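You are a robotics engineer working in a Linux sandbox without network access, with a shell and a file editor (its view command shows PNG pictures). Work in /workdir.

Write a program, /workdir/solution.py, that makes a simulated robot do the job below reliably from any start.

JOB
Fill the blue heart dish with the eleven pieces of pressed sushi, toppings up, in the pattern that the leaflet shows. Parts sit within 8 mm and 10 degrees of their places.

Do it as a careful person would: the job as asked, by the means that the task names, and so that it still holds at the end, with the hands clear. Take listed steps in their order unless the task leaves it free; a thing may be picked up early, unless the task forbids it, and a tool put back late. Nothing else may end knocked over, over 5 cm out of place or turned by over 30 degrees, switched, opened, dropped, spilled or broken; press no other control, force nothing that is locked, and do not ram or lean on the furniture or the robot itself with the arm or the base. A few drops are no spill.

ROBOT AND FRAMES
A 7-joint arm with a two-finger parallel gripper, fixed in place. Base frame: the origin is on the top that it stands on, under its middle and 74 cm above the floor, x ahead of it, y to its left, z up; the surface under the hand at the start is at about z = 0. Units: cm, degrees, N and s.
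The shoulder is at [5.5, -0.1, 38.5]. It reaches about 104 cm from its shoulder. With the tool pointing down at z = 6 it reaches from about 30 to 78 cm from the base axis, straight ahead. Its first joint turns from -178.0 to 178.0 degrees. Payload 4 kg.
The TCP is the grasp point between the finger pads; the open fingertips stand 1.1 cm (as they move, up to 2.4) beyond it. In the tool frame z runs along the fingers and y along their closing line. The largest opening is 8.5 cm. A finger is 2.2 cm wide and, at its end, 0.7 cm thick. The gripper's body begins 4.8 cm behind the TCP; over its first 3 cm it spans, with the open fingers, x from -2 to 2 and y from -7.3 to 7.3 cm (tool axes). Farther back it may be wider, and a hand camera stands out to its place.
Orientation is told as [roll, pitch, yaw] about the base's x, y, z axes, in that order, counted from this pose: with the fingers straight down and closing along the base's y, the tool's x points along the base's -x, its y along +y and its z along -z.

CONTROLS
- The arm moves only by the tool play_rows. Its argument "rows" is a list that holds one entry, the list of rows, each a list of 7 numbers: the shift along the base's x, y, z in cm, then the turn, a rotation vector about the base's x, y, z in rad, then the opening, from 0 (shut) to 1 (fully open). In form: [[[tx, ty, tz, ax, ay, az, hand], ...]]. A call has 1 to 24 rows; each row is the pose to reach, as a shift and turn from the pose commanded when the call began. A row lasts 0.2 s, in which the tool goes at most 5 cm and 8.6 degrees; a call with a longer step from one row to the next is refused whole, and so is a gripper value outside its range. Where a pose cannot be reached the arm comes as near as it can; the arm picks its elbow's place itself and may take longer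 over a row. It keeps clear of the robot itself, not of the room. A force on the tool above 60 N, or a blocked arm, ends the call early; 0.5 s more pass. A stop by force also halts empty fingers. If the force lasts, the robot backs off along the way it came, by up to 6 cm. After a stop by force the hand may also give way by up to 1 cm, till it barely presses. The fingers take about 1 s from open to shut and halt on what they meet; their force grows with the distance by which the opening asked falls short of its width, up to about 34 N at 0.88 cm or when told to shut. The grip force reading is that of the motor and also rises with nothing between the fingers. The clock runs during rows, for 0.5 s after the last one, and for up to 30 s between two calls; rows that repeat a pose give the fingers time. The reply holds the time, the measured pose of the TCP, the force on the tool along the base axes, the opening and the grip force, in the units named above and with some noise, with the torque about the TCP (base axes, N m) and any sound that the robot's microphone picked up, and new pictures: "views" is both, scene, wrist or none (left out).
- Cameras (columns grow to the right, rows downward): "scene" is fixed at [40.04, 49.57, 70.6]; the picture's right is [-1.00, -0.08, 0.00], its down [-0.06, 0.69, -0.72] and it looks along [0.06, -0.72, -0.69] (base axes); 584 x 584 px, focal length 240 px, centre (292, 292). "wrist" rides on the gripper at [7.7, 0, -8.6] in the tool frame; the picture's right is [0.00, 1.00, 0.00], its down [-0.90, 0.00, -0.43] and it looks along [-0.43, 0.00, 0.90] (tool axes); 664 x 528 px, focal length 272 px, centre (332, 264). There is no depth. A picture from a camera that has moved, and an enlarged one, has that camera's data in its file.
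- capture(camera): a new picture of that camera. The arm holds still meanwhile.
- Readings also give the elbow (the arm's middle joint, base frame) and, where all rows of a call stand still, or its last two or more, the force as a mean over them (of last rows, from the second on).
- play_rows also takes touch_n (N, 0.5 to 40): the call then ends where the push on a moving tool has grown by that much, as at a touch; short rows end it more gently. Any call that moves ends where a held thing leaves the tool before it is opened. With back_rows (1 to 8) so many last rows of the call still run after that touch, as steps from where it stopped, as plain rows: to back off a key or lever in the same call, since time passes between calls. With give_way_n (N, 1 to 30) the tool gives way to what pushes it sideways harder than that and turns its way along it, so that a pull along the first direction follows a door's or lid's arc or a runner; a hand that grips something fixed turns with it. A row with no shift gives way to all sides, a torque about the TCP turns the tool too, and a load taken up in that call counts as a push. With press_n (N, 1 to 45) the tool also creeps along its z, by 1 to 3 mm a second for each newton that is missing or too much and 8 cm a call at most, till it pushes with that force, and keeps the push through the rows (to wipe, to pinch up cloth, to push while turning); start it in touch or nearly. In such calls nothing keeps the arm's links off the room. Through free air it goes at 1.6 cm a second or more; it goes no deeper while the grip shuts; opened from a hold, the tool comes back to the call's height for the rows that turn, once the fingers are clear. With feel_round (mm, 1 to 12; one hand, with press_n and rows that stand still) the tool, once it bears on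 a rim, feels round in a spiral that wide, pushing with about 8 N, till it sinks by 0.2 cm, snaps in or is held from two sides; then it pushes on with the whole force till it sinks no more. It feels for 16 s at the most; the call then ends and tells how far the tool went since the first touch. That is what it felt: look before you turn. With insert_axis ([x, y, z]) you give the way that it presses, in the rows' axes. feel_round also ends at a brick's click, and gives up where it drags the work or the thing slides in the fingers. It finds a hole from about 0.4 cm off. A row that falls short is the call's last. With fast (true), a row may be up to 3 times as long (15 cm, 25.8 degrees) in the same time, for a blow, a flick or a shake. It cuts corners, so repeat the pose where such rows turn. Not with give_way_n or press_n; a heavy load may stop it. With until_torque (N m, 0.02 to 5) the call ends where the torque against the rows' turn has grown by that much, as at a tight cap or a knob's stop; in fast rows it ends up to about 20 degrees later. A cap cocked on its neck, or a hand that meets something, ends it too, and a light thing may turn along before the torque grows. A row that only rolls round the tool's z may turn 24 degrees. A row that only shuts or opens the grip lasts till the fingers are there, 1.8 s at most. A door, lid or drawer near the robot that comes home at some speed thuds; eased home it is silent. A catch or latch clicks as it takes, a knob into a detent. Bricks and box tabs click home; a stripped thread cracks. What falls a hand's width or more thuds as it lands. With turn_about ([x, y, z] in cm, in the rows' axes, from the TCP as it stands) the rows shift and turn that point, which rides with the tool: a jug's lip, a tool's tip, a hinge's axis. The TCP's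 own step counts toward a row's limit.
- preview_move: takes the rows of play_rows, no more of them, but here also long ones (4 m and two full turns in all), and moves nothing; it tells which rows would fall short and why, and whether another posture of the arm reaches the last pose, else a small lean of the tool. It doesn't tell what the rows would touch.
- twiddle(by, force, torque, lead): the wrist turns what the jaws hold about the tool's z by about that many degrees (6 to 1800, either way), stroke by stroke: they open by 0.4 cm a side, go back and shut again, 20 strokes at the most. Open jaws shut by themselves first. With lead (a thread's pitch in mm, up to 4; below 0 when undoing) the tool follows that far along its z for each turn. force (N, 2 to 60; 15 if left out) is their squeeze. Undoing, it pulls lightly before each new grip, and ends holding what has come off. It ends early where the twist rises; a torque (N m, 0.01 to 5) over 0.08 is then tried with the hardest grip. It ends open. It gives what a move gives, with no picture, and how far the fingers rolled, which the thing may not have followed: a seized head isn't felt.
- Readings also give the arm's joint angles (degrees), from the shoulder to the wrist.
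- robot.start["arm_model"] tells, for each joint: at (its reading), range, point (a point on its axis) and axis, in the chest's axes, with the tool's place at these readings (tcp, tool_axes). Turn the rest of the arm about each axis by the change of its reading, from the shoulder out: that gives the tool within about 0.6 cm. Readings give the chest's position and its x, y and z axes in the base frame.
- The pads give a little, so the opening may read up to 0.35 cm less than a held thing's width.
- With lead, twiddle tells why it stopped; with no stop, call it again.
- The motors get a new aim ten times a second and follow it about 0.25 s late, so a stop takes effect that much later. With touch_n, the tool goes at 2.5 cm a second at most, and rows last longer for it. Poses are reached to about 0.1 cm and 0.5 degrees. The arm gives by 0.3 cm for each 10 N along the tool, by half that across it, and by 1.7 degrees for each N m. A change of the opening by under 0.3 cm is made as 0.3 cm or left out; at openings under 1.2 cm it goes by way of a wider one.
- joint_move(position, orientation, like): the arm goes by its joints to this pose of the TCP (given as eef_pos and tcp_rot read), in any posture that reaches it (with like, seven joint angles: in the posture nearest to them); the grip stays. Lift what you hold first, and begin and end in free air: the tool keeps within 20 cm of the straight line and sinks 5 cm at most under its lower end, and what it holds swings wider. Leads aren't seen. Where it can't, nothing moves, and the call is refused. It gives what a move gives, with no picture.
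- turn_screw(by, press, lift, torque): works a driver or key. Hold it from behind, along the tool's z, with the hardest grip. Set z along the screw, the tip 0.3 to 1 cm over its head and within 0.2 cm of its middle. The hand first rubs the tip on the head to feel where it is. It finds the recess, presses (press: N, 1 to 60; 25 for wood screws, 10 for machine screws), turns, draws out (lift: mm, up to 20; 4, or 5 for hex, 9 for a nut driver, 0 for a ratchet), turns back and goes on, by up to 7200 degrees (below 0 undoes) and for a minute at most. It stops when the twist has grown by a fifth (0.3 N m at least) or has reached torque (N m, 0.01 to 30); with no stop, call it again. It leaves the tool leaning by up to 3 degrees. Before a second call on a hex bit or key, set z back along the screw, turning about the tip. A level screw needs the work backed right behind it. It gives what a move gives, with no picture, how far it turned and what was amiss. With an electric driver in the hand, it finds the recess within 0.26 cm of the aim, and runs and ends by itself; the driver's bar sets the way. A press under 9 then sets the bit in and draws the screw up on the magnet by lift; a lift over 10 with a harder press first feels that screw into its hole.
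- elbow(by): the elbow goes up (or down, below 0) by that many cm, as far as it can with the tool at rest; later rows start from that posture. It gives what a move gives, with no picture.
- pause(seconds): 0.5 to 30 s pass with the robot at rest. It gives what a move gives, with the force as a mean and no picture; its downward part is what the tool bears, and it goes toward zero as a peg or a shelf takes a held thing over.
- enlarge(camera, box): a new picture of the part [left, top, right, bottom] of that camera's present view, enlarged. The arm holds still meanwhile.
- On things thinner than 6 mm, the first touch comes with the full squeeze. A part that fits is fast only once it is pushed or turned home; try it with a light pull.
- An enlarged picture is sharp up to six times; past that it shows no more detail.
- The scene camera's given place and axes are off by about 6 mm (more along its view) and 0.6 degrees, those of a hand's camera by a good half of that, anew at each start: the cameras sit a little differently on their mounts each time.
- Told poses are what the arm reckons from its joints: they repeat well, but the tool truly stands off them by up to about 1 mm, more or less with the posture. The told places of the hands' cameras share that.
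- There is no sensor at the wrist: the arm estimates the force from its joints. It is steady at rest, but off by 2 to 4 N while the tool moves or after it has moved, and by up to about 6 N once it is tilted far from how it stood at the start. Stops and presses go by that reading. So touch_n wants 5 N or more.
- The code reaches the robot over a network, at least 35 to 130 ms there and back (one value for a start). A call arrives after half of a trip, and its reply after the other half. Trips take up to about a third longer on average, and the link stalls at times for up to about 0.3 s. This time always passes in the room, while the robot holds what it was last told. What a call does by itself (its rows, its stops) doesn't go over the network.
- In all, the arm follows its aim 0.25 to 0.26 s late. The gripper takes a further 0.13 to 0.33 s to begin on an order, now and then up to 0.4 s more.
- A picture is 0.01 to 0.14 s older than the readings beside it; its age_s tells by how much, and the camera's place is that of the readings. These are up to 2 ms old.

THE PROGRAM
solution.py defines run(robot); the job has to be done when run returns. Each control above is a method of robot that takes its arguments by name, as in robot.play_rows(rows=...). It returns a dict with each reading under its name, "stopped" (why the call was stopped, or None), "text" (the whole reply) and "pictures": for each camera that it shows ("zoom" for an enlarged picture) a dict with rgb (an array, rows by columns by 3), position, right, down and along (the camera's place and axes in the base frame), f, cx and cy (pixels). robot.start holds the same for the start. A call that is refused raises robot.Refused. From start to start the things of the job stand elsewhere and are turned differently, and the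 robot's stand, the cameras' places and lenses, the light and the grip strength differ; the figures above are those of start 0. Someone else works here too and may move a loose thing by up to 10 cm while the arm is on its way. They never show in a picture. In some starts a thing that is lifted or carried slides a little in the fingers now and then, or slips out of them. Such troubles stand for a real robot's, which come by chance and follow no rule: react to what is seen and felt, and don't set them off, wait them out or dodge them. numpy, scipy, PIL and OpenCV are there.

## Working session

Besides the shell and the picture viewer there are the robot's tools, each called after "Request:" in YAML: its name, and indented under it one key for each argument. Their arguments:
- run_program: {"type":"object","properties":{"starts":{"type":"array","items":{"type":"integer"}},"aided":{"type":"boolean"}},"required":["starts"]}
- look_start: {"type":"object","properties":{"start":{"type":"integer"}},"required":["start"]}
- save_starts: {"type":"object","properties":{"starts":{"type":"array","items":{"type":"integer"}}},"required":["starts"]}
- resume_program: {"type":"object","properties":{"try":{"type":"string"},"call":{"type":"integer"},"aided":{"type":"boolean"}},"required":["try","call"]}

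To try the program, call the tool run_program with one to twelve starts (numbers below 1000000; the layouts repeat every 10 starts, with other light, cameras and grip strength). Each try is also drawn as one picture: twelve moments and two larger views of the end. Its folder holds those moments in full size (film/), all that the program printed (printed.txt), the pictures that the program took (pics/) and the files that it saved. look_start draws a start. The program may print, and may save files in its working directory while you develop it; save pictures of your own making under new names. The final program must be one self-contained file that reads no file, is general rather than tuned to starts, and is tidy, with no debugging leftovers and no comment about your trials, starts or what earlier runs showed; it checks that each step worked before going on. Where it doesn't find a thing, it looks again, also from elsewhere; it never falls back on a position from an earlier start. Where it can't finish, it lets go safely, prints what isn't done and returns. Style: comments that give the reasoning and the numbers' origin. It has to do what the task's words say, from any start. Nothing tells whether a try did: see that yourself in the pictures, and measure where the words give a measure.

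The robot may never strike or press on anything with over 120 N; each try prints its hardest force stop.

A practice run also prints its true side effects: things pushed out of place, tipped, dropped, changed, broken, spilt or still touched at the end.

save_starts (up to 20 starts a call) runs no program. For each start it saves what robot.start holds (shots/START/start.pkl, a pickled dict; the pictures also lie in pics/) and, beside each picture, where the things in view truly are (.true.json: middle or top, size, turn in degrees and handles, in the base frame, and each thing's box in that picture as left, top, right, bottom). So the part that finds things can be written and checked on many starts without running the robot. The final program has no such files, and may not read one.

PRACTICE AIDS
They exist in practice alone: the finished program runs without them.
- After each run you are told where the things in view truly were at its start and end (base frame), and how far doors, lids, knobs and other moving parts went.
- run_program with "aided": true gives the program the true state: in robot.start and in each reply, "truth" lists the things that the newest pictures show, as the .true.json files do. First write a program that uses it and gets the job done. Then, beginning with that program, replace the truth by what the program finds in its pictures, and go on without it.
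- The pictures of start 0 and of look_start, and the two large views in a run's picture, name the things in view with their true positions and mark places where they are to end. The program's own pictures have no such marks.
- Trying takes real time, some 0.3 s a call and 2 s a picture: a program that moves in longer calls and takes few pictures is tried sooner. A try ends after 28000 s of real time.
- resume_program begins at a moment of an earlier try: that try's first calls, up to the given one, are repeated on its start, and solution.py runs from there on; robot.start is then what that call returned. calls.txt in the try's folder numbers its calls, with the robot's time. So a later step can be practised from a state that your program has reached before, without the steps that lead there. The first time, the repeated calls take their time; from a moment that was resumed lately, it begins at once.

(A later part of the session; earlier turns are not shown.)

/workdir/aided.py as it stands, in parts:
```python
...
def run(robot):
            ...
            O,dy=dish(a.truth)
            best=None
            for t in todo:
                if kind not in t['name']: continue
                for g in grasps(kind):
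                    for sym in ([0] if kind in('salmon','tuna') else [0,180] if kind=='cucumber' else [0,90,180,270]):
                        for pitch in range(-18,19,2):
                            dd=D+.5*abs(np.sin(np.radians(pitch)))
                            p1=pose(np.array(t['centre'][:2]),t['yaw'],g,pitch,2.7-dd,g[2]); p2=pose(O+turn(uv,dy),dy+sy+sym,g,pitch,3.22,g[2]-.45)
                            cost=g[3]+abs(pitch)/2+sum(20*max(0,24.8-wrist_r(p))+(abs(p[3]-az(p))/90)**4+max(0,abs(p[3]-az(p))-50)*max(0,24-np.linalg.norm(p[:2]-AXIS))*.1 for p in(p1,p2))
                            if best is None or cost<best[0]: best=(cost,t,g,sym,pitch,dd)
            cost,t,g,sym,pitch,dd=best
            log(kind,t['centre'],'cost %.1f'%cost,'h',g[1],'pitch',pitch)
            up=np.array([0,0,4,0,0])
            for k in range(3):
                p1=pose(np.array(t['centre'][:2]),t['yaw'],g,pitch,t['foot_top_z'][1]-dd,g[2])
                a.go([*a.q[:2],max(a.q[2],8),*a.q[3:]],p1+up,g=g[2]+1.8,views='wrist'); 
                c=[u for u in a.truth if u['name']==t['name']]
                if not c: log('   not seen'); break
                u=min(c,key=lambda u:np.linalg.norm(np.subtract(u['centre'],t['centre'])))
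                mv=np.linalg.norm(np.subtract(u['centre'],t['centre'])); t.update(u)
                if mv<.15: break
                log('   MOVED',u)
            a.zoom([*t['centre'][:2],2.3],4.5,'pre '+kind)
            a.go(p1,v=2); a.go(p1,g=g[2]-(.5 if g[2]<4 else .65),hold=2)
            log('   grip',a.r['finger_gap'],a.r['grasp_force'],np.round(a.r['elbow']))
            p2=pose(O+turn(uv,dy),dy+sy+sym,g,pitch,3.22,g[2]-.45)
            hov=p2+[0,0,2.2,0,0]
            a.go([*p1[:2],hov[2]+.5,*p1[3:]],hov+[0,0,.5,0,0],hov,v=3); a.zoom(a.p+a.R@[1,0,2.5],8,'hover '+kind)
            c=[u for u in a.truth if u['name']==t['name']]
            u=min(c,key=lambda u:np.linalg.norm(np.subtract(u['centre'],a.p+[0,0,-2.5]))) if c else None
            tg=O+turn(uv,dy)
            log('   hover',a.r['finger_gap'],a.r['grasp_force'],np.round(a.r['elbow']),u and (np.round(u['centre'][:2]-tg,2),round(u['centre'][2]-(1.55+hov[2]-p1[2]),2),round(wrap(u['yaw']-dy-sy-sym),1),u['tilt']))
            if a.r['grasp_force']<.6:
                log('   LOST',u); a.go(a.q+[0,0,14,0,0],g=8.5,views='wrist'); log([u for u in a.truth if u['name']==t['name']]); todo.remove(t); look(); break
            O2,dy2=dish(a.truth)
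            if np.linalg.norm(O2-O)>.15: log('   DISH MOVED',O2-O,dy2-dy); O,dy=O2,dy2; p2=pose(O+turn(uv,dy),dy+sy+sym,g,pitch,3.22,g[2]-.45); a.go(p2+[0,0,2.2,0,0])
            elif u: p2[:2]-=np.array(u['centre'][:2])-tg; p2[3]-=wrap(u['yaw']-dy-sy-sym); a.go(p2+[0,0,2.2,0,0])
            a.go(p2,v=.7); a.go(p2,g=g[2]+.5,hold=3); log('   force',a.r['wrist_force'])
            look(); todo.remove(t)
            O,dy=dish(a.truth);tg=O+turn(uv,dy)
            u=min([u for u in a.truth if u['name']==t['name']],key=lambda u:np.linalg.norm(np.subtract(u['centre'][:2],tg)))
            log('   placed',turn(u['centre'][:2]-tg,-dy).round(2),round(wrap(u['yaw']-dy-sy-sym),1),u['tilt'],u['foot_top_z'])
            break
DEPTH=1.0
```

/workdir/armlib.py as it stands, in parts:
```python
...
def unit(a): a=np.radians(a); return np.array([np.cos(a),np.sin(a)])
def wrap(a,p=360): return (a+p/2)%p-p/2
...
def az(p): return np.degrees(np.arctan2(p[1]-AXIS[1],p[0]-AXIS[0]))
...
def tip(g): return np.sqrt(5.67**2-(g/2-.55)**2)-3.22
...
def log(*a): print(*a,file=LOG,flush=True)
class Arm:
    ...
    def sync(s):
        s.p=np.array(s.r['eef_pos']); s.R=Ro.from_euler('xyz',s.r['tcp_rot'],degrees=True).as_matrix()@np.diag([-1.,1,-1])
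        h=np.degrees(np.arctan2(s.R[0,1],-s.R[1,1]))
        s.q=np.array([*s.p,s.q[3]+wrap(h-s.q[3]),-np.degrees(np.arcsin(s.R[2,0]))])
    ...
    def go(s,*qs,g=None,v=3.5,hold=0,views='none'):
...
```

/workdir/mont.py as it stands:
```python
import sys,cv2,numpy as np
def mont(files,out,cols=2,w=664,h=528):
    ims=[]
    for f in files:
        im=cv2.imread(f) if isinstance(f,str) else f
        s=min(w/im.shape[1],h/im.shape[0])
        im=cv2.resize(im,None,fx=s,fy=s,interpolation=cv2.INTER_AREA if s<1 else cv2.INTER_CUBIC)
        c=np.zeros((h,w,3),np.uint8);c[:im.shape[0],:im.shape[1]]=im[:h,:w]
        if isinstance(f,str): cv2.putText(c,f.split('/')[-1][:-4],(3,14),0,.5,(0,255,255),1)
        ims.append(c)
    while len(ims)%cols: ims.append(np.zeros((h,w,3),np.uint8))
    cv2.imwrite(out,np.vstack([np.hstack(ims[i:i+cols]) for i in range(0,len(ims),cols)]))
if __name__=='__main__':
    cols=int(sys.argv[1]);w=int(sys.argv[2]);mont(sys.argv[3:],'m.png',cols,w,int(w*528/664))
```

Request:
run_program:
  starts: [4]
  aided: true

```text
start 4: the program ran to its end; ended at 470 s after 395 calls; force stops 0; side effects: none; picture: runs/009_start4/film.png
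truly, at the start (base frame, cm): heart dish middle [37.5, -6.1, 1.1], turned -112.0 degrees; salmon sushi fan middle [56.5, 4.5, 1.6], turned -127.0 degrees; salmon sushi fan middle [16.7, -14.5, 1.6], turned -52.0 degrees; tuna sushi fan middle [21.1, -33.0, 1.6], turned -132.0 degrees; tuna sushi fan middle [53.6, 23.1, 1.6], turned -42.0 degrees; cucumber sushi bar middle [51.3, 11.3, 1.6], turned -133.0 degrees; cucumber sushi bar middle [10.8, -23.3, 1.6], turned -46.0 degrees; radish sushi square middle [64.1, 11.7, 1.6], turned -129.0 degrees; radish sushi square middle [28.2, -25.3, 1.6], turned -138.0 degrees; egg sushi square middle [45.6, 16.5, 1.6], turned -147.0 degrees; egg sushi square middle [22.0, -20.4, 1.6], turned -120.0 degrees; nori sushi square middle [59.0, 17.7, 1.6], turned -134.0 degrees; sushi heart leaflet middle [55.1, -22.5, 13.3], turned -135.0 degrees; steel sushi tray middle [54.8, 14.1, 0.7], turned -137.0 degrees
truly, at the end (base frame, cm): heart dish middle [37.5, -6.1, 1.1], turned -112.0 degrees; salmon sushi fan middle [56.5, 4.5, 1.6], turned -127.0 degrees; salmon sushi fan middle [16.7, -14.5, 1.6], turned -52.0 degrees; tuna sushi fan middle [21.1, -33.0, 1.6], turned -132.0 degrees; tuna sushi fan middle [53.6, 23.1, 1.6], turned -42.0 degrees; cucumber sushi bar middle [51.3, 11.3, 1.6], turned -133.0 degrees; cucumber sushi bar middle [10.8, -23.3, 1.6], turned -46.0 degrees; radish sushi square middle [64.1, 11.7, 1.6], turned -129.0 degrees; radish sushi square middle [28.2, -25.3, 1.6], turned -138.0 degrees; egg sushi square middle [45.6, 16.5, 1.6], turned -147.0 degrees; egg sushi square middle [22.0, -20.4, 1.6], turned -120.0 degrees; nori sushi square middle [59.0, 17.7, 1.6], turned -134.0 degrees; sushi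 heart leaflet middle [55.1, -22.5, 13.3], turned -135.0 degrees; steel sushi tray middle [54.8, 14.1, 0.7], turned -137.0 degrees; brown sushi tray middle [18.7, -23.5, 0.7], turned -132.0 degrees
```

```bash
cd /workdir; d=$(ls -d runs/* | tail -1); head -1 $d/log.txt; tail -n +2 $d/log.txt | paste - - 
```

```text
dict_keys(['stopped', 'text', 'taken', 'truth', 'pictures']) dict_keys(['stopped', 'text', 't', 'eef_pos', 'tcp_rot', 'wrist_force', 'mean force', 'torque', 'finger_gap', 'grasp_force', 'joint angles', 'elbow', 'chest position', 'chest axes', 'truth', 'pictures'])
still	2.92/0.1(1.1) 2.92/0.0(1.1) 2.92/0.0(1.1)
2.92/0.0(1.2) 2.92/0.0(1.1) 2.92/0.2(1.0)	2.92/0.1(1.1) 2.92/0.2(1.1) 2.92/0.1(1.1)
2.92/0.0(1.0) 2.92/0.1(1.1) 2.92/0.0(1.0)	2.92/0.0(1.2) 2.92/0.1(1.0) 2.92/0.1(1.1)
2.92/0.0(1.2) 2.92/0.0(1.1) 2.92/0.0(1.1)	2.92/0.0(1.0) 2.92/0.1(1.1) 2.92/0.0(1.0)
2.92/0.1(1.0) 2.92/0.1(1.0) 2.92/0.0(1.1)	2.92/0.1(1.2) 2.92/0.1(1.1) 2.92/0.1(1.0)
2.92/0.1(1.2) 2.92/0.0(1.0) 2.92/0.2(1.1)	2.92/0.1(1.1) 2.92/0.2(1.1) 2.92/0.1(1.0)
2.92/0.0(1.2) 2.92/0.1(1.0) 2.92/0.0(1.1)	2.92/0.1(1.1) 2.92/0.1(1.1) 2.92/0.1(1.1)
2.92/0.1(1.1) 2.92/0.1(1.1) 2.92/0.1(1.0)	2.92/0.0(1.0) 2.92/0.1(1.0) 2.92/0.0(1.1)
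2.92/0.1(1.1) 2.92/0.1(1.1) 2.92/0.1(1.0)	2.92/0.1(1.2) 2.92/0.1(1.0) 2.92/0.0(1.1)
2.92/0.1(1.2) 2.92/0.2(1.1) 2.92/0.1(1.0)	2.92/0.0(1.2) 2.92/0.1(1.0) 2.92/0.2(1.1)
2.92/0.1(1.1) 2.92/0.0(1.1) 2.92/0.0(1.1)	2.92/0.1(1.2) 2.92/0.0(1.1) 2.92/0.1(1.1)
2.92/0.0(1.3) 2.92/0.0(1.1) 2.92/0.1(1.1)	2.92/0.0(1.0) 2.92/0.0(1.1) 2.92/0.0(1.0)
2.92/0.1(1.2) 2.92/0.0(1.0) 2.92/0.1(1.1)	2.92/0.0(1.2) 2.92/0.1(1.0) 2.92/0.0(1.1)
2.92/0.1(0.9) 2.92/0.1(1.1) 2.92/0.0(1.0)	2.92/0.1(1.2) 2.92/0.0(1.0) 2.92/0.0(1.1)
2.92/0.1(1.0) 2.92/0.2(1.1) 2.92/0.1(1.0)	2.92/0.1(1.2) 2.92/0.0(1.0) 2.92/0.1(1.1)
2.92/0.0(1.2) 2.92/0.0(1.0) 2.92/0.1(1.1)	moving
2.92/0.0(1.1) 2.92/0.0(1.1) 2.92/0.0(1.1) 2.92/0.0(1.0)	2.92/0.0(1.2) 2.92/0.1(1.0) 2.92/0.2(1.1) 2.92/0.0(1.1)
2.92/0.0(1.0) 2.92/0.0(1.1) 2.92/0.1(1.0) 2.92/0.0(1.1)	2.92/0.0(1.2) 2.92/0.1(1.1) 2.92/0.1(1.0) 2.92/0.2(1.1)
2.92/0.2(1.0) 2.92/0.0(1.0) 2.92/0.0(1.1) 2.92/0.0(1.1)	2.92/0.1(1.2) 2.92/0.0(1.0) 2.92/0.1(1.1) 2.92/0.1(1.1)
2.92/0.1(1.2) 2.92/0.0(1.1) 2.92/0.0(1.0) 2.92/0.1(1.1)	2.92/0.1(1.1) 2.92/0.0(1.1) 2.92/0.0(1.1) 2.92/0.1(1.0)
2.92/0.1(1.1) 2.92/0.0(1.1) 2.92/0.0(1.1) 2.92/0.0(1.2)	2.92/0.0(1.1) 2.92/0.0(1.1) 2.92/0.0(1.1) 2.92/0.1(1.2)
2.92/0.0(1.1) 2.92/0.1(1.1) 2.92/0.1(1.1) 2.92/0.0(1.2)	2.92/0.0(1.2) 2.92/0.1(1.1) 2.92/0.1(1.0) 2.92/0.0(1.1)
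2.92/0.1(1.1) 2.92/0.0(1.1) 2.92/0.1(1.1) 2.92/0.0(1.1)	2.92/0.0(1.2) 2.92/0.0(1.1) 2.92/0.1(1.0) 2.92/0.1(1.1)
2.92/0.1(1.4) 2.92/0.0(1.1) 2.92/0.0(1.0) 2.92/0.1(1.1)	2.92/0.1(0.9) 2.92/0.0(1.1) 2.92/0.1(1.0) 2.92/0.0(1.1)
2.92/0.1(0.9) 2.92/0.0(1.1) 2.92/0.0(1.0) 2.92/0.0(1.1)	2.92/0.0(1.1) 2.92/0.1(1.1) 2.92/0.0(1.1) 2.92/0.0(1.0)
2.92/0.0(1.2) 2.92/0.3(1.1) 2.92/0.1(1.1) 2.92/0.1(1.0)	2.92/0.1(1.2) 2.92/0.2(1.0) 2.92/0.0(1.1) 2.92/0.1(1.0)
2.92/0.2(1.0) 2.92/0.2(1.1) 2.92/0.0(1.0) 2.92/0.1(1.1)	2.92/0.1(1.2) 2.92/0.0(1.1) 2.92/0.0(1.1) 2.92/0.0(1.0)
2.92/0.0(1.1) 2.92/0.0(1.1) 2.92/0.2(1.1) 2.92/0.1(1.1)	2.92/0.1(1.0) 2.92/0.1(1.1) 2.92/0.0(1.1) 2.92/0.0(1.1)
2.92/0.0(1.1) 2.92/0.0(1.1) 2.92/0.1(1.1) 2.92/0.1(1.0)	2.92/0.1(1.2) 2.92/0.0(1.0) 2.92/0.1(1.1) 2.92/0.0(1.1)
2.92/0.2(1.2) 2.92/0.0(1.1) 2.92/0.1(1.0) 2.92/0.0(1.1)	2.92/0.1(1.1) 2.92/0.0(1.1) 2.92/0.1(1.1) 2.92/0.1(1.0)
2.92/0.0(1.2) 2.92/0.1(1.0) 2.92/0.0(1.1) 2.92/0.0(1.1)	2.92/0.0(1.3) 2.92/0.0(1.1) 2.92/0.0(1.0) 2.92/0.1(1.3)
wide	2.95/0.1(1.6) 2.95/0.1(1.1) 2.95/0.1(1.1)
2.88/0.1(1.8) 2.88/0.0(1.0) 2.88/0.1(1.1)	2.88/0.1(1.6) 2.88/0.1(1.1) 2.88/0.1(1.0)
2.95/0.0(1.5) 2.95/0.0(1.1) 2.95/0.0(1.1)	2.88/0.1(1.8) 2.88/0.0(1.1) 2.88/0.1(1.1)
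2.92/0.1(1.8) 2.92/0.1(1.0) 2.92/0.0(1.1)	2.92/0.0(1.6) 2.92/0.1(1.0) 2.92/0.1(1.1)
2.92/0.1(1.8) 2.92/0.0(1.1) 2.92/0.0(1.0)	2.88/0.0(1.8) 2.88/0.0(1.0) 2.88/0.1(1.1)
2.92/0.1(1.8) 2.92/0.1(1.1) 2.92/0.0(1.1)	2.92/0.1(1.6) 2.92/0.1(1.0) 2.92/0.2(1.1)
2.92/0.0(1.7) 2.92/0.0(1.1) 2.92/0.0(1.1)	2.88/0.0(1.6) 2.88/0.1(1.1) 2.88/0.1(1.0)
2.95/0.0(1.6) 2.95/0.0(1.0) 2.95/0.1(1.1)	2.88/0.1(1.7) 2.88/0.0(1.1) 2.88/0.1(1.1)
2.92/0.1(1.7) 2.92/0.1(1.1) 2.92/0.0(1.1)	2.92/0.1(1.8) 2.92/0.0(1.1) 2.92/0.0(1.0)
2.88/0.1(1.7) 2.88/0.1(1.1) 2.88/0.0(1.1)	2.95/0.1(1.7) 2.95/0.1(1.1) 2.95/0.0(1.0)
2.95/0.1(1.8) 2.95/0.0(1.0) 2.95/0.0(1.1)	2.88/0.2(1.6) 2.88/0.0(1.0) 2.88/0.0(1.1)
2.88/0.2(1.8) 2.88/0.1(1.1) 2.88/0.1(1.0)	2.83/0.1(1.8) 2.83/0.1(1.0) 2.83/0.1(1.2)
2.88/0.1(1.6) 2.88/0.1(1.2) 2.88/0.1(1.0)	2.95/0.0(1.8) 2.95/0.1(1.0) 2.95/0.1(1.1)
2.83/0.0(1.6) 2.83/0.1(1.1) 2.83/0.0(1.0)	2.88/0.1(1.5) 2.88/0.1(1.1) 2.88/0.0(1.1)
2.92/0.0(1.8) 2.92/0.1(1.1) 2.92/0.0(1.1)	2.95/0.0(1.8) 2.95/0.1(1.0) 2.95/0.0(1.1)
2.88/0.1(1.7) 2.88/0.1(1.1) 2.88/0.0(1.0)	
```

```bash
cd /workdir; cat armlib.py > solution.py; cat >> solution.py <<'E'
import time
def run(robot):
    a=Arm(robot)
    a.go([*a.q[:2],max(32,a.q[2]),a.q[3],0]); a.go([40,0,25,0,0])
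    def call(rows):
        t=a.r['t']; r=a.r=robot.play_rows(rows=[[[0,0,z,0,0,0,g/8.5] for z,g in rows]]); a.g=rows[-1][1]
        if r['stopped']: a.sync()
        else: a.p=a.p+[0,0,rows[-1][0]]; a.q[:3]=a.p
        return [r['finger_gap'],r['grasp_force'],int(bool(r['stopped'])),round(r['t']-t,1)]
    S=[(pre,d,mv) for pre in(.5,2.5) for d in(.17,.35) for mv in(0,1)]
    P=[(45.6,16.5,-147),(59.0,17.7,-134),(64.1,11.7,-129),(51.3,11.3,-133),(28.2,-25.3,-138),(22.0,-20.4,-120),(10.8,-23.3,-46)]
    n=0
    for i,(x,y,yaw) in enumerate(P):
      for side in ((0,) if i in(3,6) else (0,90)):
        h=az([x,y])+wrap(yaw+side-az([x,y]),180)
        a.go([*a.q[:2],9,*a.q[3:]],[x,y,9,h,0],g=4.9); a.go([x,y,4.06,h,0])
        w=3.08
        for k in range(20):
            pre,d,mv=S[n%len(S)]; n+=1
            z0=4.06+.6*mv
            call([(0,w+pre)]); 
            if abs(z0-a.q[2])>.03: call([(z0-a.q[2],w+pre)])
            r1=call([(-.6*mv,w-d)])
            if mv: time.sleep(1.0)
            r2=call([(.6,w-d),(0,w-d)])
            log(json.dumps([i,side,round(w,2),pre,d,mv,r1,r2]))
            if r2[1]<.4 or abs(r2[0]+r2[1]/8-w)>.15:
                call([(0,w+.5)]); g=min(w,r2[0]+r2[1]/8)-.3
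                while g>1.5:
                    r=call([(0,g)])
                    if r[1]>.6: break
                    g-=.32
                w=r[0]+r[1]/8
                if w<2.1: break
        call([(0,4.9)])
    a.go([*a.q[:2],9,*a.q[3:]])
E
```

```text
(no output)
```

Request:
run_program:
  starts: [4]
  aided: true

```text
start 4: the program ran to its end; ended at 957 s after 743 calls; force stops 0; side effects: mo cucumber broken; mo radish broken; mo radish broken; mo egg broken; mo nori broken; picture: runs/010_start4/film.png
truly, at the start (base frame, cm): heart dish middle [37.5, -6.1, 1.1], turned -112.0 degrees; salmon sushi fan middle [56.5, 4.5, 1.6], turned -127.0 degrees; salmon sushi fan middle [16.7, -14.5, 1.6], turned -52.0 degrees; tuna sushi fan middle [21.1, -33.0, 1.6], turned -132.0 degrees; tuna sushi fan middle [53.6, 23.1, 1.6], turned -42.0 degrees; cucumber sushi bar middle [51.3, 11.3, 1.6], turned -133.0 degrees; cucumber sushi bar middle [10.8, -23.3, 1.6], turned -46.0 degrees; radish sushi square middle [64.1, 11.7, 1.6], turned -129.0 degrees; radish sushi square middle [28.2, -25.3, 1.6], turned -138.0 degrees; egg sushi square middle [45.6, 16.5, 1.6], turned -147.0 degrees; egg sushi square middle [22.0, -20.4, 1.6], turned -120.0 degrees; nori sushi square middle [59.0, 17.7, 1.6], turned -134.0 degrees; sushi heart leaflet middle [55.1, -22.5, 13.3], turned -135.0 degrees; steel sushi tray middle [54.8, 14.1, 0.7], turned -137.0 degrees
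truly, at the end (base frame, cm): heart dish middle [37.5, -6.1, 1.1], turned -112.0 degrees; salmon sushi fan middle [56.5, 4.5, 1.6], turned -127.0 degrees; salmon sushi fan middle [16.7, -14.5, 1.6], turned -52.0 degrees; tuna sushi fan middle [21.1, -33.0, 1.6], turned -132.0 degrees; tuna sushi fan middle [53.6, 23.1, 1.6], turned -42.0 degrees; cucumber sushi bar middle [51.3, 11.3, 1.6], turned -134.0 degrees; cucumber sushi bar middle [10.8, -23.2, 1.6], turned -47.0 degrees; radish sushi square middle [64.3, 11.6, 1.6], turned -129.0 degrees; radish sushi square middle [28.2, -25.5, 1.6], turned -138.0 degrees; egg sushi square middle [45.6, 16.5, 1.6], turned -147.0 degrees; egg sushi square middle [18.9, -28.0, 1.6], turned -131.0 degrees; nori sushi square middle [59.0, 17.7, 1.6], turned -134.0 degrees; brown sushi tray middle [18.7, -23.5, 0.7], turned -132.0 degrees; sushi heart leaflet middle [55.1, -22.5, 13.3], turned -135.0 degrees
```

```bash
cd /workdir; d=$(ls -d runs/* | tail -1); cat > an.py <<'E'
import json,sys,collections
D=collections.defaultdict(list)
for l in open(sys.argv[1]):
    if l[0]!='[': continue
    i,side,w,pre,d,mv,r1,r2=json.loads(l)
    bad=r1[2] or r2[2] or r2[1]<.4 or abs(r2[0]+r2[1]/8-w)>.15
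    g=w-d
    D[(pre,d,mv)].append(('[w%.2f %+.2f/%.1f%s(%.1f) %+.2f/%.1f%s]'%(w,r1[0]-g,r1[1],'!'*r1[2],r1[3],r2[0]-g,r2[1],'!'*r2[2])) if bad else '%+d/%.1f'%(round(100*(r2[0]-g)),r2[1]))
for k,v in sorted(D.items()): print(k,len(v),sum(x[0]=='[' for x in v),' '.join(v))
E
python3 an.py $d/log.txt
```

```text
(0.5, 0.17, 0) 23 5 -10/2.1 -7/2.5 -2/1.3 -10/1.6 [w3.08 +0.04/0.0(1.1) +0.04/0.0] +1/1.2 [w2.77 -0.01/0.1!(2.0) -0.01/0.1] +3/1.0 -10/2.2 -10/1.7 +1/1.1 +1/1.2 +4/0.7 -7/1.8 +8/0.7 [w3.08 -0.03/0.1!(1.7) -0.03/0.1] -11/1.8 -10/2.4 -8/1.8 [w2.42 -0.02/0.1(1.2) -0.02/0.1] +4/0.9 [w3.08 +0.01/0.1!(1.8) +0.01/0.0] -6/1.5
(0.5, 0.17, 1) 23 5 +1/1.0 -2/2.2 +3/0.4 +1/0.8 -8/1.8 [w3.08 -0.43/0.1(1.5) -0.03/0.0!] +3/1.2 +3/1.1 +1/1.2 +1/1.3 +1/1.0 +1/0.8 -15/2.0 -9/2.4 -2/1.7 [w2.76 -0.63/13.7(1.3) +0.00/0.1!] +2/1.1 [w3.08 +0.01/1.4!(1.2) +0.01/1.6] -8/1.7 [w2.21 -0.48/20.4(1.3) +0.04/0.1!] -10/1.1 [w2.90 +0.03/1.2(1.3) +0.03/0.3] -6/1.5
(0.5, 0.35, 0) 22 6 +8/1.9 [w2.59 -0.44/22.7(1.1) -0.01/0.0!] +4/2.0 +3/2.3 +6/2.3 +6/2.5 -7/3.5 -2/2.4 +3/2.4 [w3.08 +0.08/2.4(1.2) +0.08/2.7!] [w3.08 +0.08/2.1(1.4) +0.08/2.0!] +8/1.8 -9/4.3 +4/3.6 +4/2.2 [w2.42 -0.03/0.0!(2.0) -0.03/0.1] +7/2.8 +3/2.5 -9/4.2 [w2.22 +0.01/1.0(1.1) +0.01/1.2] +3/2.0 [w2.82 -0.03/3.3(1.4) -0.03/4.5]
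(0.5, 0.35, 1) 22 7 -9/3.9 -1/2.2 -1/2.5 +3/2.6 -6/2.9 +6/3.1 +0/3.1 +0/2.2 -9/4.7 -2/3.5 -5/3.3 [w3.08 -0.09/4.7(1.3) -0.09/5.0!] +8/1.9 [w2.59 -0.01/3.6(1.3) -0.01/3.7!] [w2.30 -0.39/21.9(1.3) +0.04/0.1!] [w2.15 -0.44/21.5(1.3) +0.04/0.7!] +3/2.9 -5/2.6 [w3.08 -0.62/0.0(1.3) +0.03/0.0!] [w2.26 +0.05/1.3(1.2) +0.05/0.4] -5/2.9 [w2.79 -0.04/5.5(1.3) -0.04/4.9]
(2.5, 0.17, 0) 22 6 +1/1.4 +3/1.0 +1/1.0 -8/1.6 +0/0.4 [w2.77 +0.35/0.1!(2.0) +0.04/1.2] +3/1.4 -8/2.1 +1/1.0 +1/1.7 -10/1.0 -10/1.7 +1/1.5 +2/1.1 [w3.08 -0.10/1.8(1.5) -0.10/1.7!] [w3.08 +0.01/0.1!(2.5) +0.01/0.0] [w2.36 +0.02/0.1!(2.1) +0.02/0.1] +1/0.8 +0/0.8 [w3.08 +0.01/0.0(1.4) +0.01/0.0] [w3.08 -0.10/1.4(1.5) -0.10/2.0!] +3/1.4
(2.5, 0.17, 1) 22 1 -8/1.4 +5/0.8 +1/0.9 +1/0.7 +0/1.3 -8/1.6 +7/1.1 -8/1.9 -8/2.1 +1/0.8 +4/0.9 +1/1.1 +1/0.6 -7/1.8 +1/0.9 +3/1.4 +0/0.8 +1/0.5 +4/0.9 [w3.08 +0.01/0.0(1.3) +0.01/0.0] +1/0.4 +3/1.1
(2.5, 0.35, 0) 22 2 +8/2.0 -1/2.8 +8/2.1 +8/1.9 +6/1.7 +6/2.6 [w2.58 +0.05/2.3!(1.9) +0.05/2.4] +3/2.8 +8/1.8 +8/2.4 +8/1.8 +8/1.3 +8/2.1 +9/2.9 +3/2.0 [w2.82 -0.03/0.1!(2.3) -0.03/0.1] +6/2.4 +8/2.0 +6/2.0 +8/2.0 +3/2.0 +9/2.1
(2.5, 0.35, 1) 22 7 [w3.08 -0.52/16.7(1.3) +0.03/0.1!] +4/1.9 +3/2.7 [w3.08 -0.09/3.9(1.3) +0.19/1.4!] [w2.81 -0.18/17.8(1.2) -0.02/0.1!] +2/2.9 -2/3.1 -9/3.9 -9/3.6 -2/3.0 -2/3.3 -2/2.1 [w3.08 -0.17/12.9(1.2) -0.02/0.1!] [w2.59 -0.25/23.7(1.3) -0.01/0.2!] -2/2.4 +7/2.8 [w2.13 +0.06/8.3(1.3) +0.06/0.1!] +3/2.7 [w2.69 -0.42/21.1(1.3) -0.01/0.0!] -9/4.1 -2/2.9 +5/3.0
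```

```bash
cd /workdir; cat armlib.py > solution.py; cat >> solution.py <<'E'
import time
def run(robot):
    a=Arm(robot)
    a.go([*a.q[:2],max(32,a.q[2]),a.q[3],0]); a.go([40,0,25,0,0])
    def call(rows):
        t=a.r['t']; r=a.r=robot.play_rows(rows=[[[0,0,z,0,0,0,g/8.5] for z,g in rows]]); a.g=rows[-1][1]
        if r['stopped']: a.sync()
        else: a.p=a.p+[0,0,rows[-1][0]]; a.q[:3]=a.p
        return [r['finger_gap'],r['grasp_force'],int(bool(r['stopped'])),round(r['t']-t,1)]
    f=lambda r:'%.2f/%.1f%s%s'%(r[0],r[1],'!'*r[2],'(%.1f)'%r[3] if r[3]>1.55 else '')
    P=[(45.6,16.5,-147),(59.0,17.7,-134),(64.1,11.7,-129),(51.3,11.3,-133),(28.2,-25.3,-138),(22.0,-20.4,-120),(10.8,-23.3,-46)]
    for i,(x,y,yaw) in enumerate(P):
      for side in ((0,) if i in(3,6) else (0,90)):
        h=az([x,y])+wrap(yaw+side-az([x,y]),180)
        a.go([*a.q[:2],9,*a.q[3:]],[x,y,9,h,0],g=4.9); a.go([x,y,4.06,h,0])
        out=[];ok=True
        for g in (3.08,3.04,3.0):
            out.append('|%.2f:'%g)
            for k in range(4):
                call([(0,3.6)]); r=call([(0,g)]); out.append(f(r))
        log(i,side,*out); out=[]
        for k in range(8):
            call([(0,3.6)]); r=call([(0,3.03)]); r2=call([(0,2.72)]); out.append(f(r)+'>'+f(r2))
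            if r2[1]<.8: break
        log('     ',*out)
        call([(0,4.9)])
    a.go([*a.q[:2],9,*a.q[3:]])
E
```

```text
(no output)
```

Request:
run_program:
  starts: [4]
  aided: true

```text
start 4: the program ran to its end; ended at 544 s after 452 calls; force stops 0; side effects: mo cucumber broken; mo cucumber broken; mo radish broken; mo radish broken; mo egg broken; mo nori broken; picture: runs/011_start4/film.png
truly, at the start (base frame, cm): heart dish middle [37.5, -6.1, 1.1], turned -112.0 degrees; salmon sushi fan middle [56.5, 4.5, 1.6], turned -127.0 degrees; salmon sushi fan middle [16.7, -14.5, 1.6], turned -52.0 degrees; tuna sushi fan middle [21.1, -33.0, 1.6], turned -132.0 degrees; tuna sushi fan middle [53.6, 23.1, 1.6], turned -42.0 degrees; cucumber sushi bar middle [51.3, 11.3, 1.6], turned -133.0 degrees; cucumber sushi bar middle [10.8, -23.3, 1.6], turned -46.0 degrees; radish sushi square middle [64.1, 11.7, 1.6], turned -129.0 degrees; radish sushi square middle [28.2, -25.3, 1.6], turned -138.0 degrees; egg sushi square middle [45.6, 16.5, 1.6], turned -147.0 degrees; egg sushi square middle [22.0, -20.4, 1.6], turned -120.0 degrees; nori sushi square middle [59.0, 17.7, 1.6], turned -134.0 degrees; sushi heart leaflet middle [55.1, -22.5, 13.3], turned -135.0 degrees; steel sushi tray middle [54.8, 14.1, 0.7], turned -137.0 degrees
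truly, at the end (base frame, cm): heart dish middle [37.5, -6.1, 1.1], turned -112.0 degrees; salmon sushi fan middle [56.5, 4.5, 1.6], turned -127.0 degrees; salmon sushi fan middle [16.7, -14.5, 1.6], turned -52.0 degrees; tuna sushi fan middle [21.1, -33.0, 1.6], turned -132.0 degrees; tuna sushi fan middle [53.6, 23.1, 1.6], turned -42.0 degrees; cucumber sushi bar middle [51.3, 11.3, 1.6], turned -134.0 degrees; cucumber sushi bar middle [10.8, -23.2, 1.6], turned -46.0 degrees; radish sushi square middle [64.1, 11.7, 1.6], turned -129.0 degrees; radish sushi square middle [28.1, -25.2, 1.6], turned -138.0 degrees; egg sushi square middle [45.6, 16.5, 1.6], turned -147.0 degrees; egg sushi square middle [22.0, -20.4, 1.6], turned -120.0 degrees; nori sushi square middle [59.0, 17.7, 1.6], turned -134.0 degrees; brown sushi tray middle [18.7, -23.5, 0.7], turned -132.0 degrees; sushi heart leaflet middle [55.1, -22.5, 13.3], turned -135.0 degrees
```

```bash
cd /workdir; d=$(ls -d runs/* | tail -1); grep -v off $d/log.txt
```

```text
0 0 |3.08: 3.12/0.0 3.12/0.0 3.12/0.1 3.12/0.1 |3.04: 3.04/1.3 3.08/0.9 3.08/0.5 3.12/1.0 |3.00: 3.04/1.2 3.04/0.4 3.08/1.8 3.00/2.0
      3.04/1.3>2.64/4.1 3.04/1.2>2.68/3.7 3.08/1.4>2.68/3.1 3.04/0.2>2.68/3.5 3.08/0.9>2.59/4.4 3.04/1.1>3.67/0.5!
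0 90 |3.08: 3.12/0.5 3.12/0.0 3.12/0.1 3.12/0.2 |3.04: 3.04/0.8 3.08/1.4 3.08/0.2 3.12/0.9 |3.00: 3.04/1.7 3.08/1.2 3.08/0.8 3.04/1.1
      3.04/0.9>2.64/4.2 3.04/0.5>2.68/4.1 3.08/0.9>2.68/4.0 3.08/0.6>2.59/4.6 3.00/0.8>3.08/1.1! 3.12/0.9>2.64/4.4 3.04/0.9>2.64/4.4 3.04/1.4>2.64/3.5
1 0 |3.08: 3.12/0.1 3.08/0.7 3.08/0.8 3.12/0.7 |3.04: 3.04/1.1 3.04/0.8 3.08/1.4 3.12/1.1 |3.00: 3.04/0.6 3.04/1.6 3.08/0.6 3.08/1.0
      3.12/1.3>2.71/0.1!(1.8)
1 90 |3.08: 3.12/0.1 3.12/0.0 3.12/0.0 3.12/0.1 |3.04: 3.08/0.6 3.08/1.0 3.12/1.0 3.04/1.4 |3.00: 3.08/1.4 3.00/0.6 3.00/0.7 3.04/0.9
      3.04/0.8>2.76/0.1!(1.6)
2 0 |3.08: 3.08/1.0 3.12/1.0 3.12/0.4 3.12/0.0 |3.04: 3.04/1.5 3.04/0.5 3.08/0.4 3.12/0.5 |3.00: 3.04/0.9 3.08/1.3 3.08/1.2 3.00/0.7
      3.00/0.8>2.71/3.3(1.7) 3.00/1.0>2.71/2.9 3.04/0.9>2.71/2.9(1.7) 3.04/1.4>2.64/3.9 3.04/0.9>2.76/0.0!(2.0)
2 90 |3.08: 3.12/0.3 3.12/0.4 3.12/0.2 3.12/0.0 |3.04: 3.04/1.5 3.08/1.3 3.08/1.5 3.12/0.8 |3.00: 3.04/1.0 3.04/0.6 3.08/1.4 3.00/0.9
      3.00/0.5>2.64/4.9 3.04/0.8>2.76/0.0!(1.7)
3 0 |3.08: 3.08/0.1 3.08/0.0 3.08/0.0 3.08/0.0 |3.04: 3.08/0.0 3.08/0.0 3.08/0.1 3.08/0.0 |3.00: 3.04/0.6 3.04/1.1 3.08/0.7 3.00/0.9
      3.04/1.0>2.64/3.9 3.04/0.6>2.64/3.6 3.04/0.6>2.71/0.0!(1.8)
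4 0 |3.08: 3.12/0.0 3.12/0.0 3.12/0.1 3.12/0.0 |3.04: 3.08/1.0 3.08/1.3 3.12/0.9 3.12/0.2 |3.00: 3.04/0.2 3.08/1.2 3.08/1.2 3.00/1.4
      3.04/1.3>2.64/3.6 3.08/1.2>2.76/0.1!(1.7)
4 90 |3.08: 3.08/1.0 3.12/0.9 3.12/0.6 3.12/0.0 |3.04: 3.04/0.7 3.08/1.0 3.08/1.2 3.12/0.9 |3.00: 3.04/1.4 3.04/0.8 3.08/0.8 3.00/1.2
      3.04/1.2>2.64/3.8 3.04/1.2>2.68/4.1 3.04/0.8>3.04/6.2!(1.6) 3.04/1.6>2.68/3.2 3.04/0.7>2.68/3.9 3.08/0.9>2.68/3.6 3.08/1.4>2.68/3.2 3.08/0.7>2.68/3.1
5 0 |3.08: 3.08/1.1 3.12/0.6 3.12/0.4 3.12/0.1 |3.04: 3.04/0.6 3.04/0.0 3.08/1.5 3.12/0.6 |3.00: 3.04/1.1 3.08/1.5 3.08/1.1 3.00/1.2
      3.04/1.0>2.64/4.0 3.04/1.0>2.76/0.0!(1.7)
5 90 |3.08: 3.08/1.2 3.08/0.8 3.12/0.9 3.12/0.3 |3.04: 3.04/1.1 3.04/0.7 3.08/1.1 3.12/0.9 |3.00: 3.04/1.5 3.08/1.0 3.08/0.4 3.00/1.2
      3.04/1.2>2.71/0.1!(1.8)
6 0 |3.08: 3.12/0.1 3.12/0.0 3.12/0.0 3.12/0.1 |3.04: 3.08/0.8 3.08/0.7 3.08/0.2 3.08/0.0 |3.00: 3.04/0.9 3.04/0.9 3.08/0.8 3.00/1.1
      3.04/1.2>2.64/3.9 3.04/0.4>2.76/0.0!(1.7)
```

```bash
cd /workdir
python3 - <<'E'
s=open('aided.py').read()
old=s[s.index("            a.go(p1,v=2); a.go(p1,g="):s.index("            log('   grip'")]
new='''            a.go(p1,v=2); tries=[]
            for gg in ([3.02,2.98] if g[2]<4 else g[2]+np.arange(.09,-.3,-.03)):
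                a.go(p1,g=gg+.5); a.go(p1,g=gg); f=[a.r['grasp_force']]; f.append(a.go(p1)['grasp_force']); tries.append('%.2f:%.2f/%.1f/%.1f'%(gg,a.r['finger_gap'],*f))
                if (g[2]<4 and max(f)>.3) or (len(tries)>2 and max(float(x) for x in tries[-3].split('/')[1:])>.3): break
            log('   tries w=%.2f'%g[2],*tries[-4:])
'''
s=s.replace(old,new).replace('g[2]-.45','g[2]').replace("if a.r['grasp_force']<.6:","if u is None or u['centre'][2]<3.5:").replace("g=g[2]+.5,hold=3","g=g[2]+.8,hold=1").replace('DEPTH=1.0','DEPTH=1.1').replace("hov=p2+[0,0,2.2,0,0]","hov=p2+[0,0,2.4,0,0]")
open('aided.py','w').write(s)
E
cp aided.py solution.py
cat > sumlog.sh <<'E'
for d in "$@"; do echo "== $d"; sed 's/np.float64//g; s/array//g; s/stopped in row//; s/; the commanded pose is now the measured one//; s/the held thing left the tool/LEFT/' $d/log.txt | grep -v force | awk '/^[a-z]/{printf "\n%s h%s p%s:",$1,$(NF-2),$NF;next} /grip/{next} /hover/{printf " h %s",$3; sub(/.*\] \(/,""); printf " %s",$0; next} {printf " %s",substr($0,1,110)}' | tr -s ' ' | tr -d '(),'; echo; done
E
```

```text
(no output)
```

Request:
run_program:
  starts: [0,3,4,7]
  aided: true

```text
start 0: the program ran to its end; ended at 265 s after 207 calls; force stops 0; side effects: none; picture: runs/012_start0/film.png
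truly, at the start (base frame, cm): heart dish middle [31.1, -9.9, 1.1], turned -120.0 degrees; salmon sushi fan middle [51.5, -3.1, 1.6], turned -125.0 degrees; salmon sushi fan middle [7.8, -23.4, 1.6], turned -58.0 degrees; tuna sushi fan middle [10.5, -42.2, 1.6], turned -138.0 degrees; tuna sushi fan middle [47.8, 15.4, 1.6], turned -40.0 degrees; cucumber sushi bar middle [46.0, 3.5, 1.6], turned -131.0 degrees; cucumber sushi bar middle [1.1, -31.6, 1.6], turned -52.0 degrees; radish sushi square middle [58.8, 4.5, 1.6], turned -127.0 degrees; radish sushi square middle [18.2, -35.2, 1.6], turned -144.0 degrees; egg sushi square middle [40.1, 8.4, 1.6], turned -145.0 degrees; egg sushi square middle [12.5, -29.7, 1.6], turned -126.0 degrees; nori sushi square middle [53.5, 10.2, 1.6], turned -132.0 degrees; brown sushi tray middle [9.0, -32.6, 0.7], turned -138.0 degrees; sushi heart leaflet middle [47.1, -32.4, 13.3], turned -136.0 degrees
truly, at the end (base frame, cm): heart dish middle [31.1, -9.9, 1.1], turned -120.0 degrees; salmon sushi fan middle [55.1, -0.5, 1.6], turned -121.0 degrees; salmon sushi fan middle [7.9, -23.4, 1.6], turned -57.0 degrees; tuna sushi fan middle [38.3, -10.0, 2.0], turned -75.0 degrees; tuna sushi fan middle [34.5, -16.8, 2.0], turned -88.0 degrees; cucumber sushi bar middle [29.7, -10.5, 2.0], turned 121.0 degrees; cucumber sushi bar middle [31.0, -5.5, 2.9], turned 8.0 degrees; radish sushi square middle [34.7, -12.0, 5.1], turned -74.0 degrees; radish sushi square middle [25.9, -7.3, 2.9], turned -98.0 degrees; egg sushi square middle [35.3, -12.4, 2.4], turned 104.0 degrees; egg sushi square middle [33.6, -8.7, 2.0], turned -75.0 degrees; nori sushi square middle [27.3, -11.9, 2.7], turned 120.0 degrees; sushi heart leaflet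 middle [47.1, -32.4, 13.3], turned -136.0 degrees; steel sushi tray middle [49.4, 6.4, 0.7], turned -135.0 degrees; brown sushi tray middle [9.0, -32.6, 0.7], turned -138.0 degrees

start 3: the program ran to its end; ended at 279 s after 218 calls; force stops 0; side effects: mo cucumber broken; picture: runs/012_start3/film.png
truly, at the start (base frame, cm): heart dish middle [34.4, -5.0, 1.1], turned -141.0 degrees; salmon sushi fan middle [55.7, 4.5, 1.6], turned -130.0 degrees; salmon sushi fan middle [14.3, -16.1, 1.6], turned -54.0 degrees; tuna sushi fan middle [18.2, -34.7, 1.6], turned -134.0 degrees; tuna sushi fan middle [53.7, 23.3, 1.6], turned -45.0 degrees; cucumber sushi bar middle [50.8, 11.6, 1.6], turned -136.0 degrees; cucumber sushi bar middle [8.1, -24.7, 1.6], turned -48.0 degrees; radish sushi square middle [63.6, 11.5, 1.6], turned -132.0 degrees; radish sushi square middle [25.4, -27.3, 1.6], turned -140.0 degrees; egg sushi square middle [45.4, 17.0, 1.6], turned -150.0 degrees; egg sushi square middle [19.4, -22.1, 1.6], turned -122.0 degrees; nori sushi square middle [58.8, 17.7, 1.6], turned -137.0 degrees; sushi heart leaflet middle [58.6, -20.4, 13.3], turned -136.0 degrees; brown sushi tray middle [16.1, -25.2, 0.7], turned -134.0 degrees
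truly, at the end (base frame, cm): heart dish middle [34.4, -5.0, 1.1], turned -141.0 degrees; salmon sushi fan middle [30.6, -11.6, 2.0], turned 171.0 degrees; salmon sushi fan middle [16.2, -13.7, 1.6], turned -52.0 degrees; tuna sushi fan middle [41.1, -7.8, 2.0], turned -96.0 degrees; tuna sushi fan middle [35.8, -12.2, 2.0], turned -95.0 degrees; cucumber sushi bar middle [37.6, -0.1, 3.0], turned 166.0 degrees; cucumber sushi bar middle [37.0, -2.9, 2.3], turned -14.0 degrees; radish sushi square middle [36.9, -8.6, 4.0], turned 175.0 degrees; radish sushi square middle [31.1, -0.8, 2.0], turned -96.0 degrees; egg sushi square middle [37.3, -6.2, 2.4], turned 175.0 degrees; egg sushi square middle [33.8, -5.5, 2.9], turned -85.0 degrees; nori sushi square middle [30.6, -7.4, 2.0], turned -179.0 degrees; brown sushi tray middle [16.1, -25.2, 0.7], turned -134.0 degrees; sushi heart leaflet middle [58.6, -20.4, 13.3], turned -136.0 degrees; steel sushi tray middle [54.5, 14.3, 0.7], turned -140.0 degrees

start 4: the program ran to its end; ended at 253 s after 200 calls; force stops 0; side effects: none; picture: runs/012_start4/film.png
truly, at the start (base frame, cm): heart dish middle [37.5, -6.1, 1.1], turned -112.0 degrees; salmon sushi fan middle [56.5, 4.5, 1.6], turned -127.0 degrees; salmon sushi fan middle [16.7, -14.5, 1.6], turned -52.0 degrees; tuna sushi fan middle [21.1, -33.0, 1.6], turned -132.0 degrees; tuna sushi fan middle [53.6, 23.1, 1.6], turned -42.0 degrees; cucumber sushi bar middle [51.3, 11.3, 1.6], turned -133.0 degrees; cucumber sushi bar middle [10.8, -23.3, 1.6], turned -46.0 degrees; radish sushi square middle [64.1, 11.7, 1.6], turned -129.0 degrees; radish sushi square middle [28.2, -25.3, 1.6], turned -138.0 degrees; egg sushi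 square middle [45.6, 16.5, 1.6], turned -147.0 degrees; egg sushi square middle [22.0, -20.4, 1.6], turned -120.0 degrees; nori sushi square middle [59.0, 17.7, 1.6], turned -134.0 degrees; sushi heart leaflet middle [55.1, -22.5, 13.3], turned -135.0 degrees; steel sushi tray middle [54.8, 14.1, 0.7], turned -137.0 degrees
truly, at the end (base frame, cm): heart dish middle [29.9, -1.1, 1.1], turned -112.0 degrees; salmon sushi fan middle [56.4, 4.5, 1.6], turned -128.0 degrees; salmon sushi fan middle [17.9, -14.2, 1.6], turned -57.0 degrees; tuna sushi fan middle [21.0, -32.5, 1.6], turned -128.0 degrees; tuna sushi fan middle [54.1, 23.2, 1.6], turned -42.0 degrees; cucumber sushi bar middle [51.9, 10.9, 1.6], turned -128.0 degrees; cucumber sushi bar middle [11.1, -22.9, 1.6], turned -46.0 degrees; radish sushi square middle [33.7, -2.6, 2.0], turned -156.0 degrees; radish sushi square middle [28.6, -24.7, 1.6], turned -138.0 degrees; egg sushi square middle [30.4, -4.0, 2.0], turned -158.0 degrees; egg sushi square middle [32.3, 0.5, 2.0], turned -67.0 degrees; nori sushi square middle [41.8, 7.3, 1.2], turned -134.0 degrees; brown sushi tray middle [18.7, -23.5, 0.7], turned -132.0 degrees; sushi heart leaflet middle [55.1, -22.5, 13.3], turned -135.0 degrees; steel sushi tray middle [54.8, 14.1, 0.7], turned -137.0 degrees

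start 7: the program ran to its end; ended at 267 s after 215 calls; force stops 0; side effects: none; picture: runs/012_start7/film.png
truly, at the start (base frame, cm): heart dish middle [35.9, -4.5, 1.1], turned -135.0 degrees; salmon sushi fan middle [56.0, 5.1, 1.6], turned -131.0 degrees; salmon sushi fan middle [13.0, -16.6, 1.6], turned -48.0 degrees; tuna sushi fan middle [18.8, -34.7, 1.6], turned -128.0 degrees; tuna sushi fan middle [54.2, 23.9, 1.6], turned -46.0 degrees; cucumber sushi bar middle [51.2, 12.2, 1.6], turned -137.0 degrees; cucumber sushi bar middle [7.8, -25.9, 1.6], turned -42.0 degrees; radish sushi square middle [64.0, 11.9, 1.6], turned -133.0 degrees; radish sushi square middle [25.2, -26.6, 1.6], turned -134.0 degrees; egg sushi square middle [45.8, 17.7, 1.6], turned -151.0 degrees; egg sushi square middle [18.7, -22.1, 1.6], turned -116.0 degrees; nori sushi square middle [59.2, 18.1, 1.6], turned -138.0 degrees; brown sushi tray middle [15.7, -25.5, 0.7], turned -128.0 degrees; sushi heart leaflet middle [55.5, -23.1, 13.3], turned -134.0 degrees
truly, at the end (base frame, cm): heart dish middle [35.9, -4.5, 1.1], turned -135.0 degrees; salmon sushi fan middle [55.9, 5.2, 1.6], turned -131.0 degrees; salmon sushi fan middle [42.8, -1.6, 2.0], turned -1.0 degrees; tuna sushi fan middle [42.9, -6.4, 2.0], turned -90.0 degrees; tuna sushi fan middle [37.9, -11.5, 2.0], turned -89.0 degrees; cucumber sushi bar middle [51.0, 11.9, 1.6], turned -138.0 degrees; cucumber sushi bar middle [37.2, -0.7, 2.0], turned 1.0 degrees; radish sushi square middle [38.8, -7.4, 2.0], turned -180.0 degrees; radish sushi square middle [32.1, -0.6, 2.0], turned -90.0 degrees; egg sushi square middle [35.3, -7.4, 2.0], turned -180.0 degrees; egg sushi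 square middle [38.8, -4.0, 2.0], turned -91.0 degrees; nori sushi square middle [35.3, -3.9, 2.0], turned -180.0 degrees; sushi heart leaflet middle [55.5, -23.1, 13.3], turned -134.0 degrees; brown sushi tray middle [15.7, -25.5, 0.7], turned -128.0 degrees; steel sushi tray middle [54.9, 14.8, 0.7], turned -141.0 degrees
```

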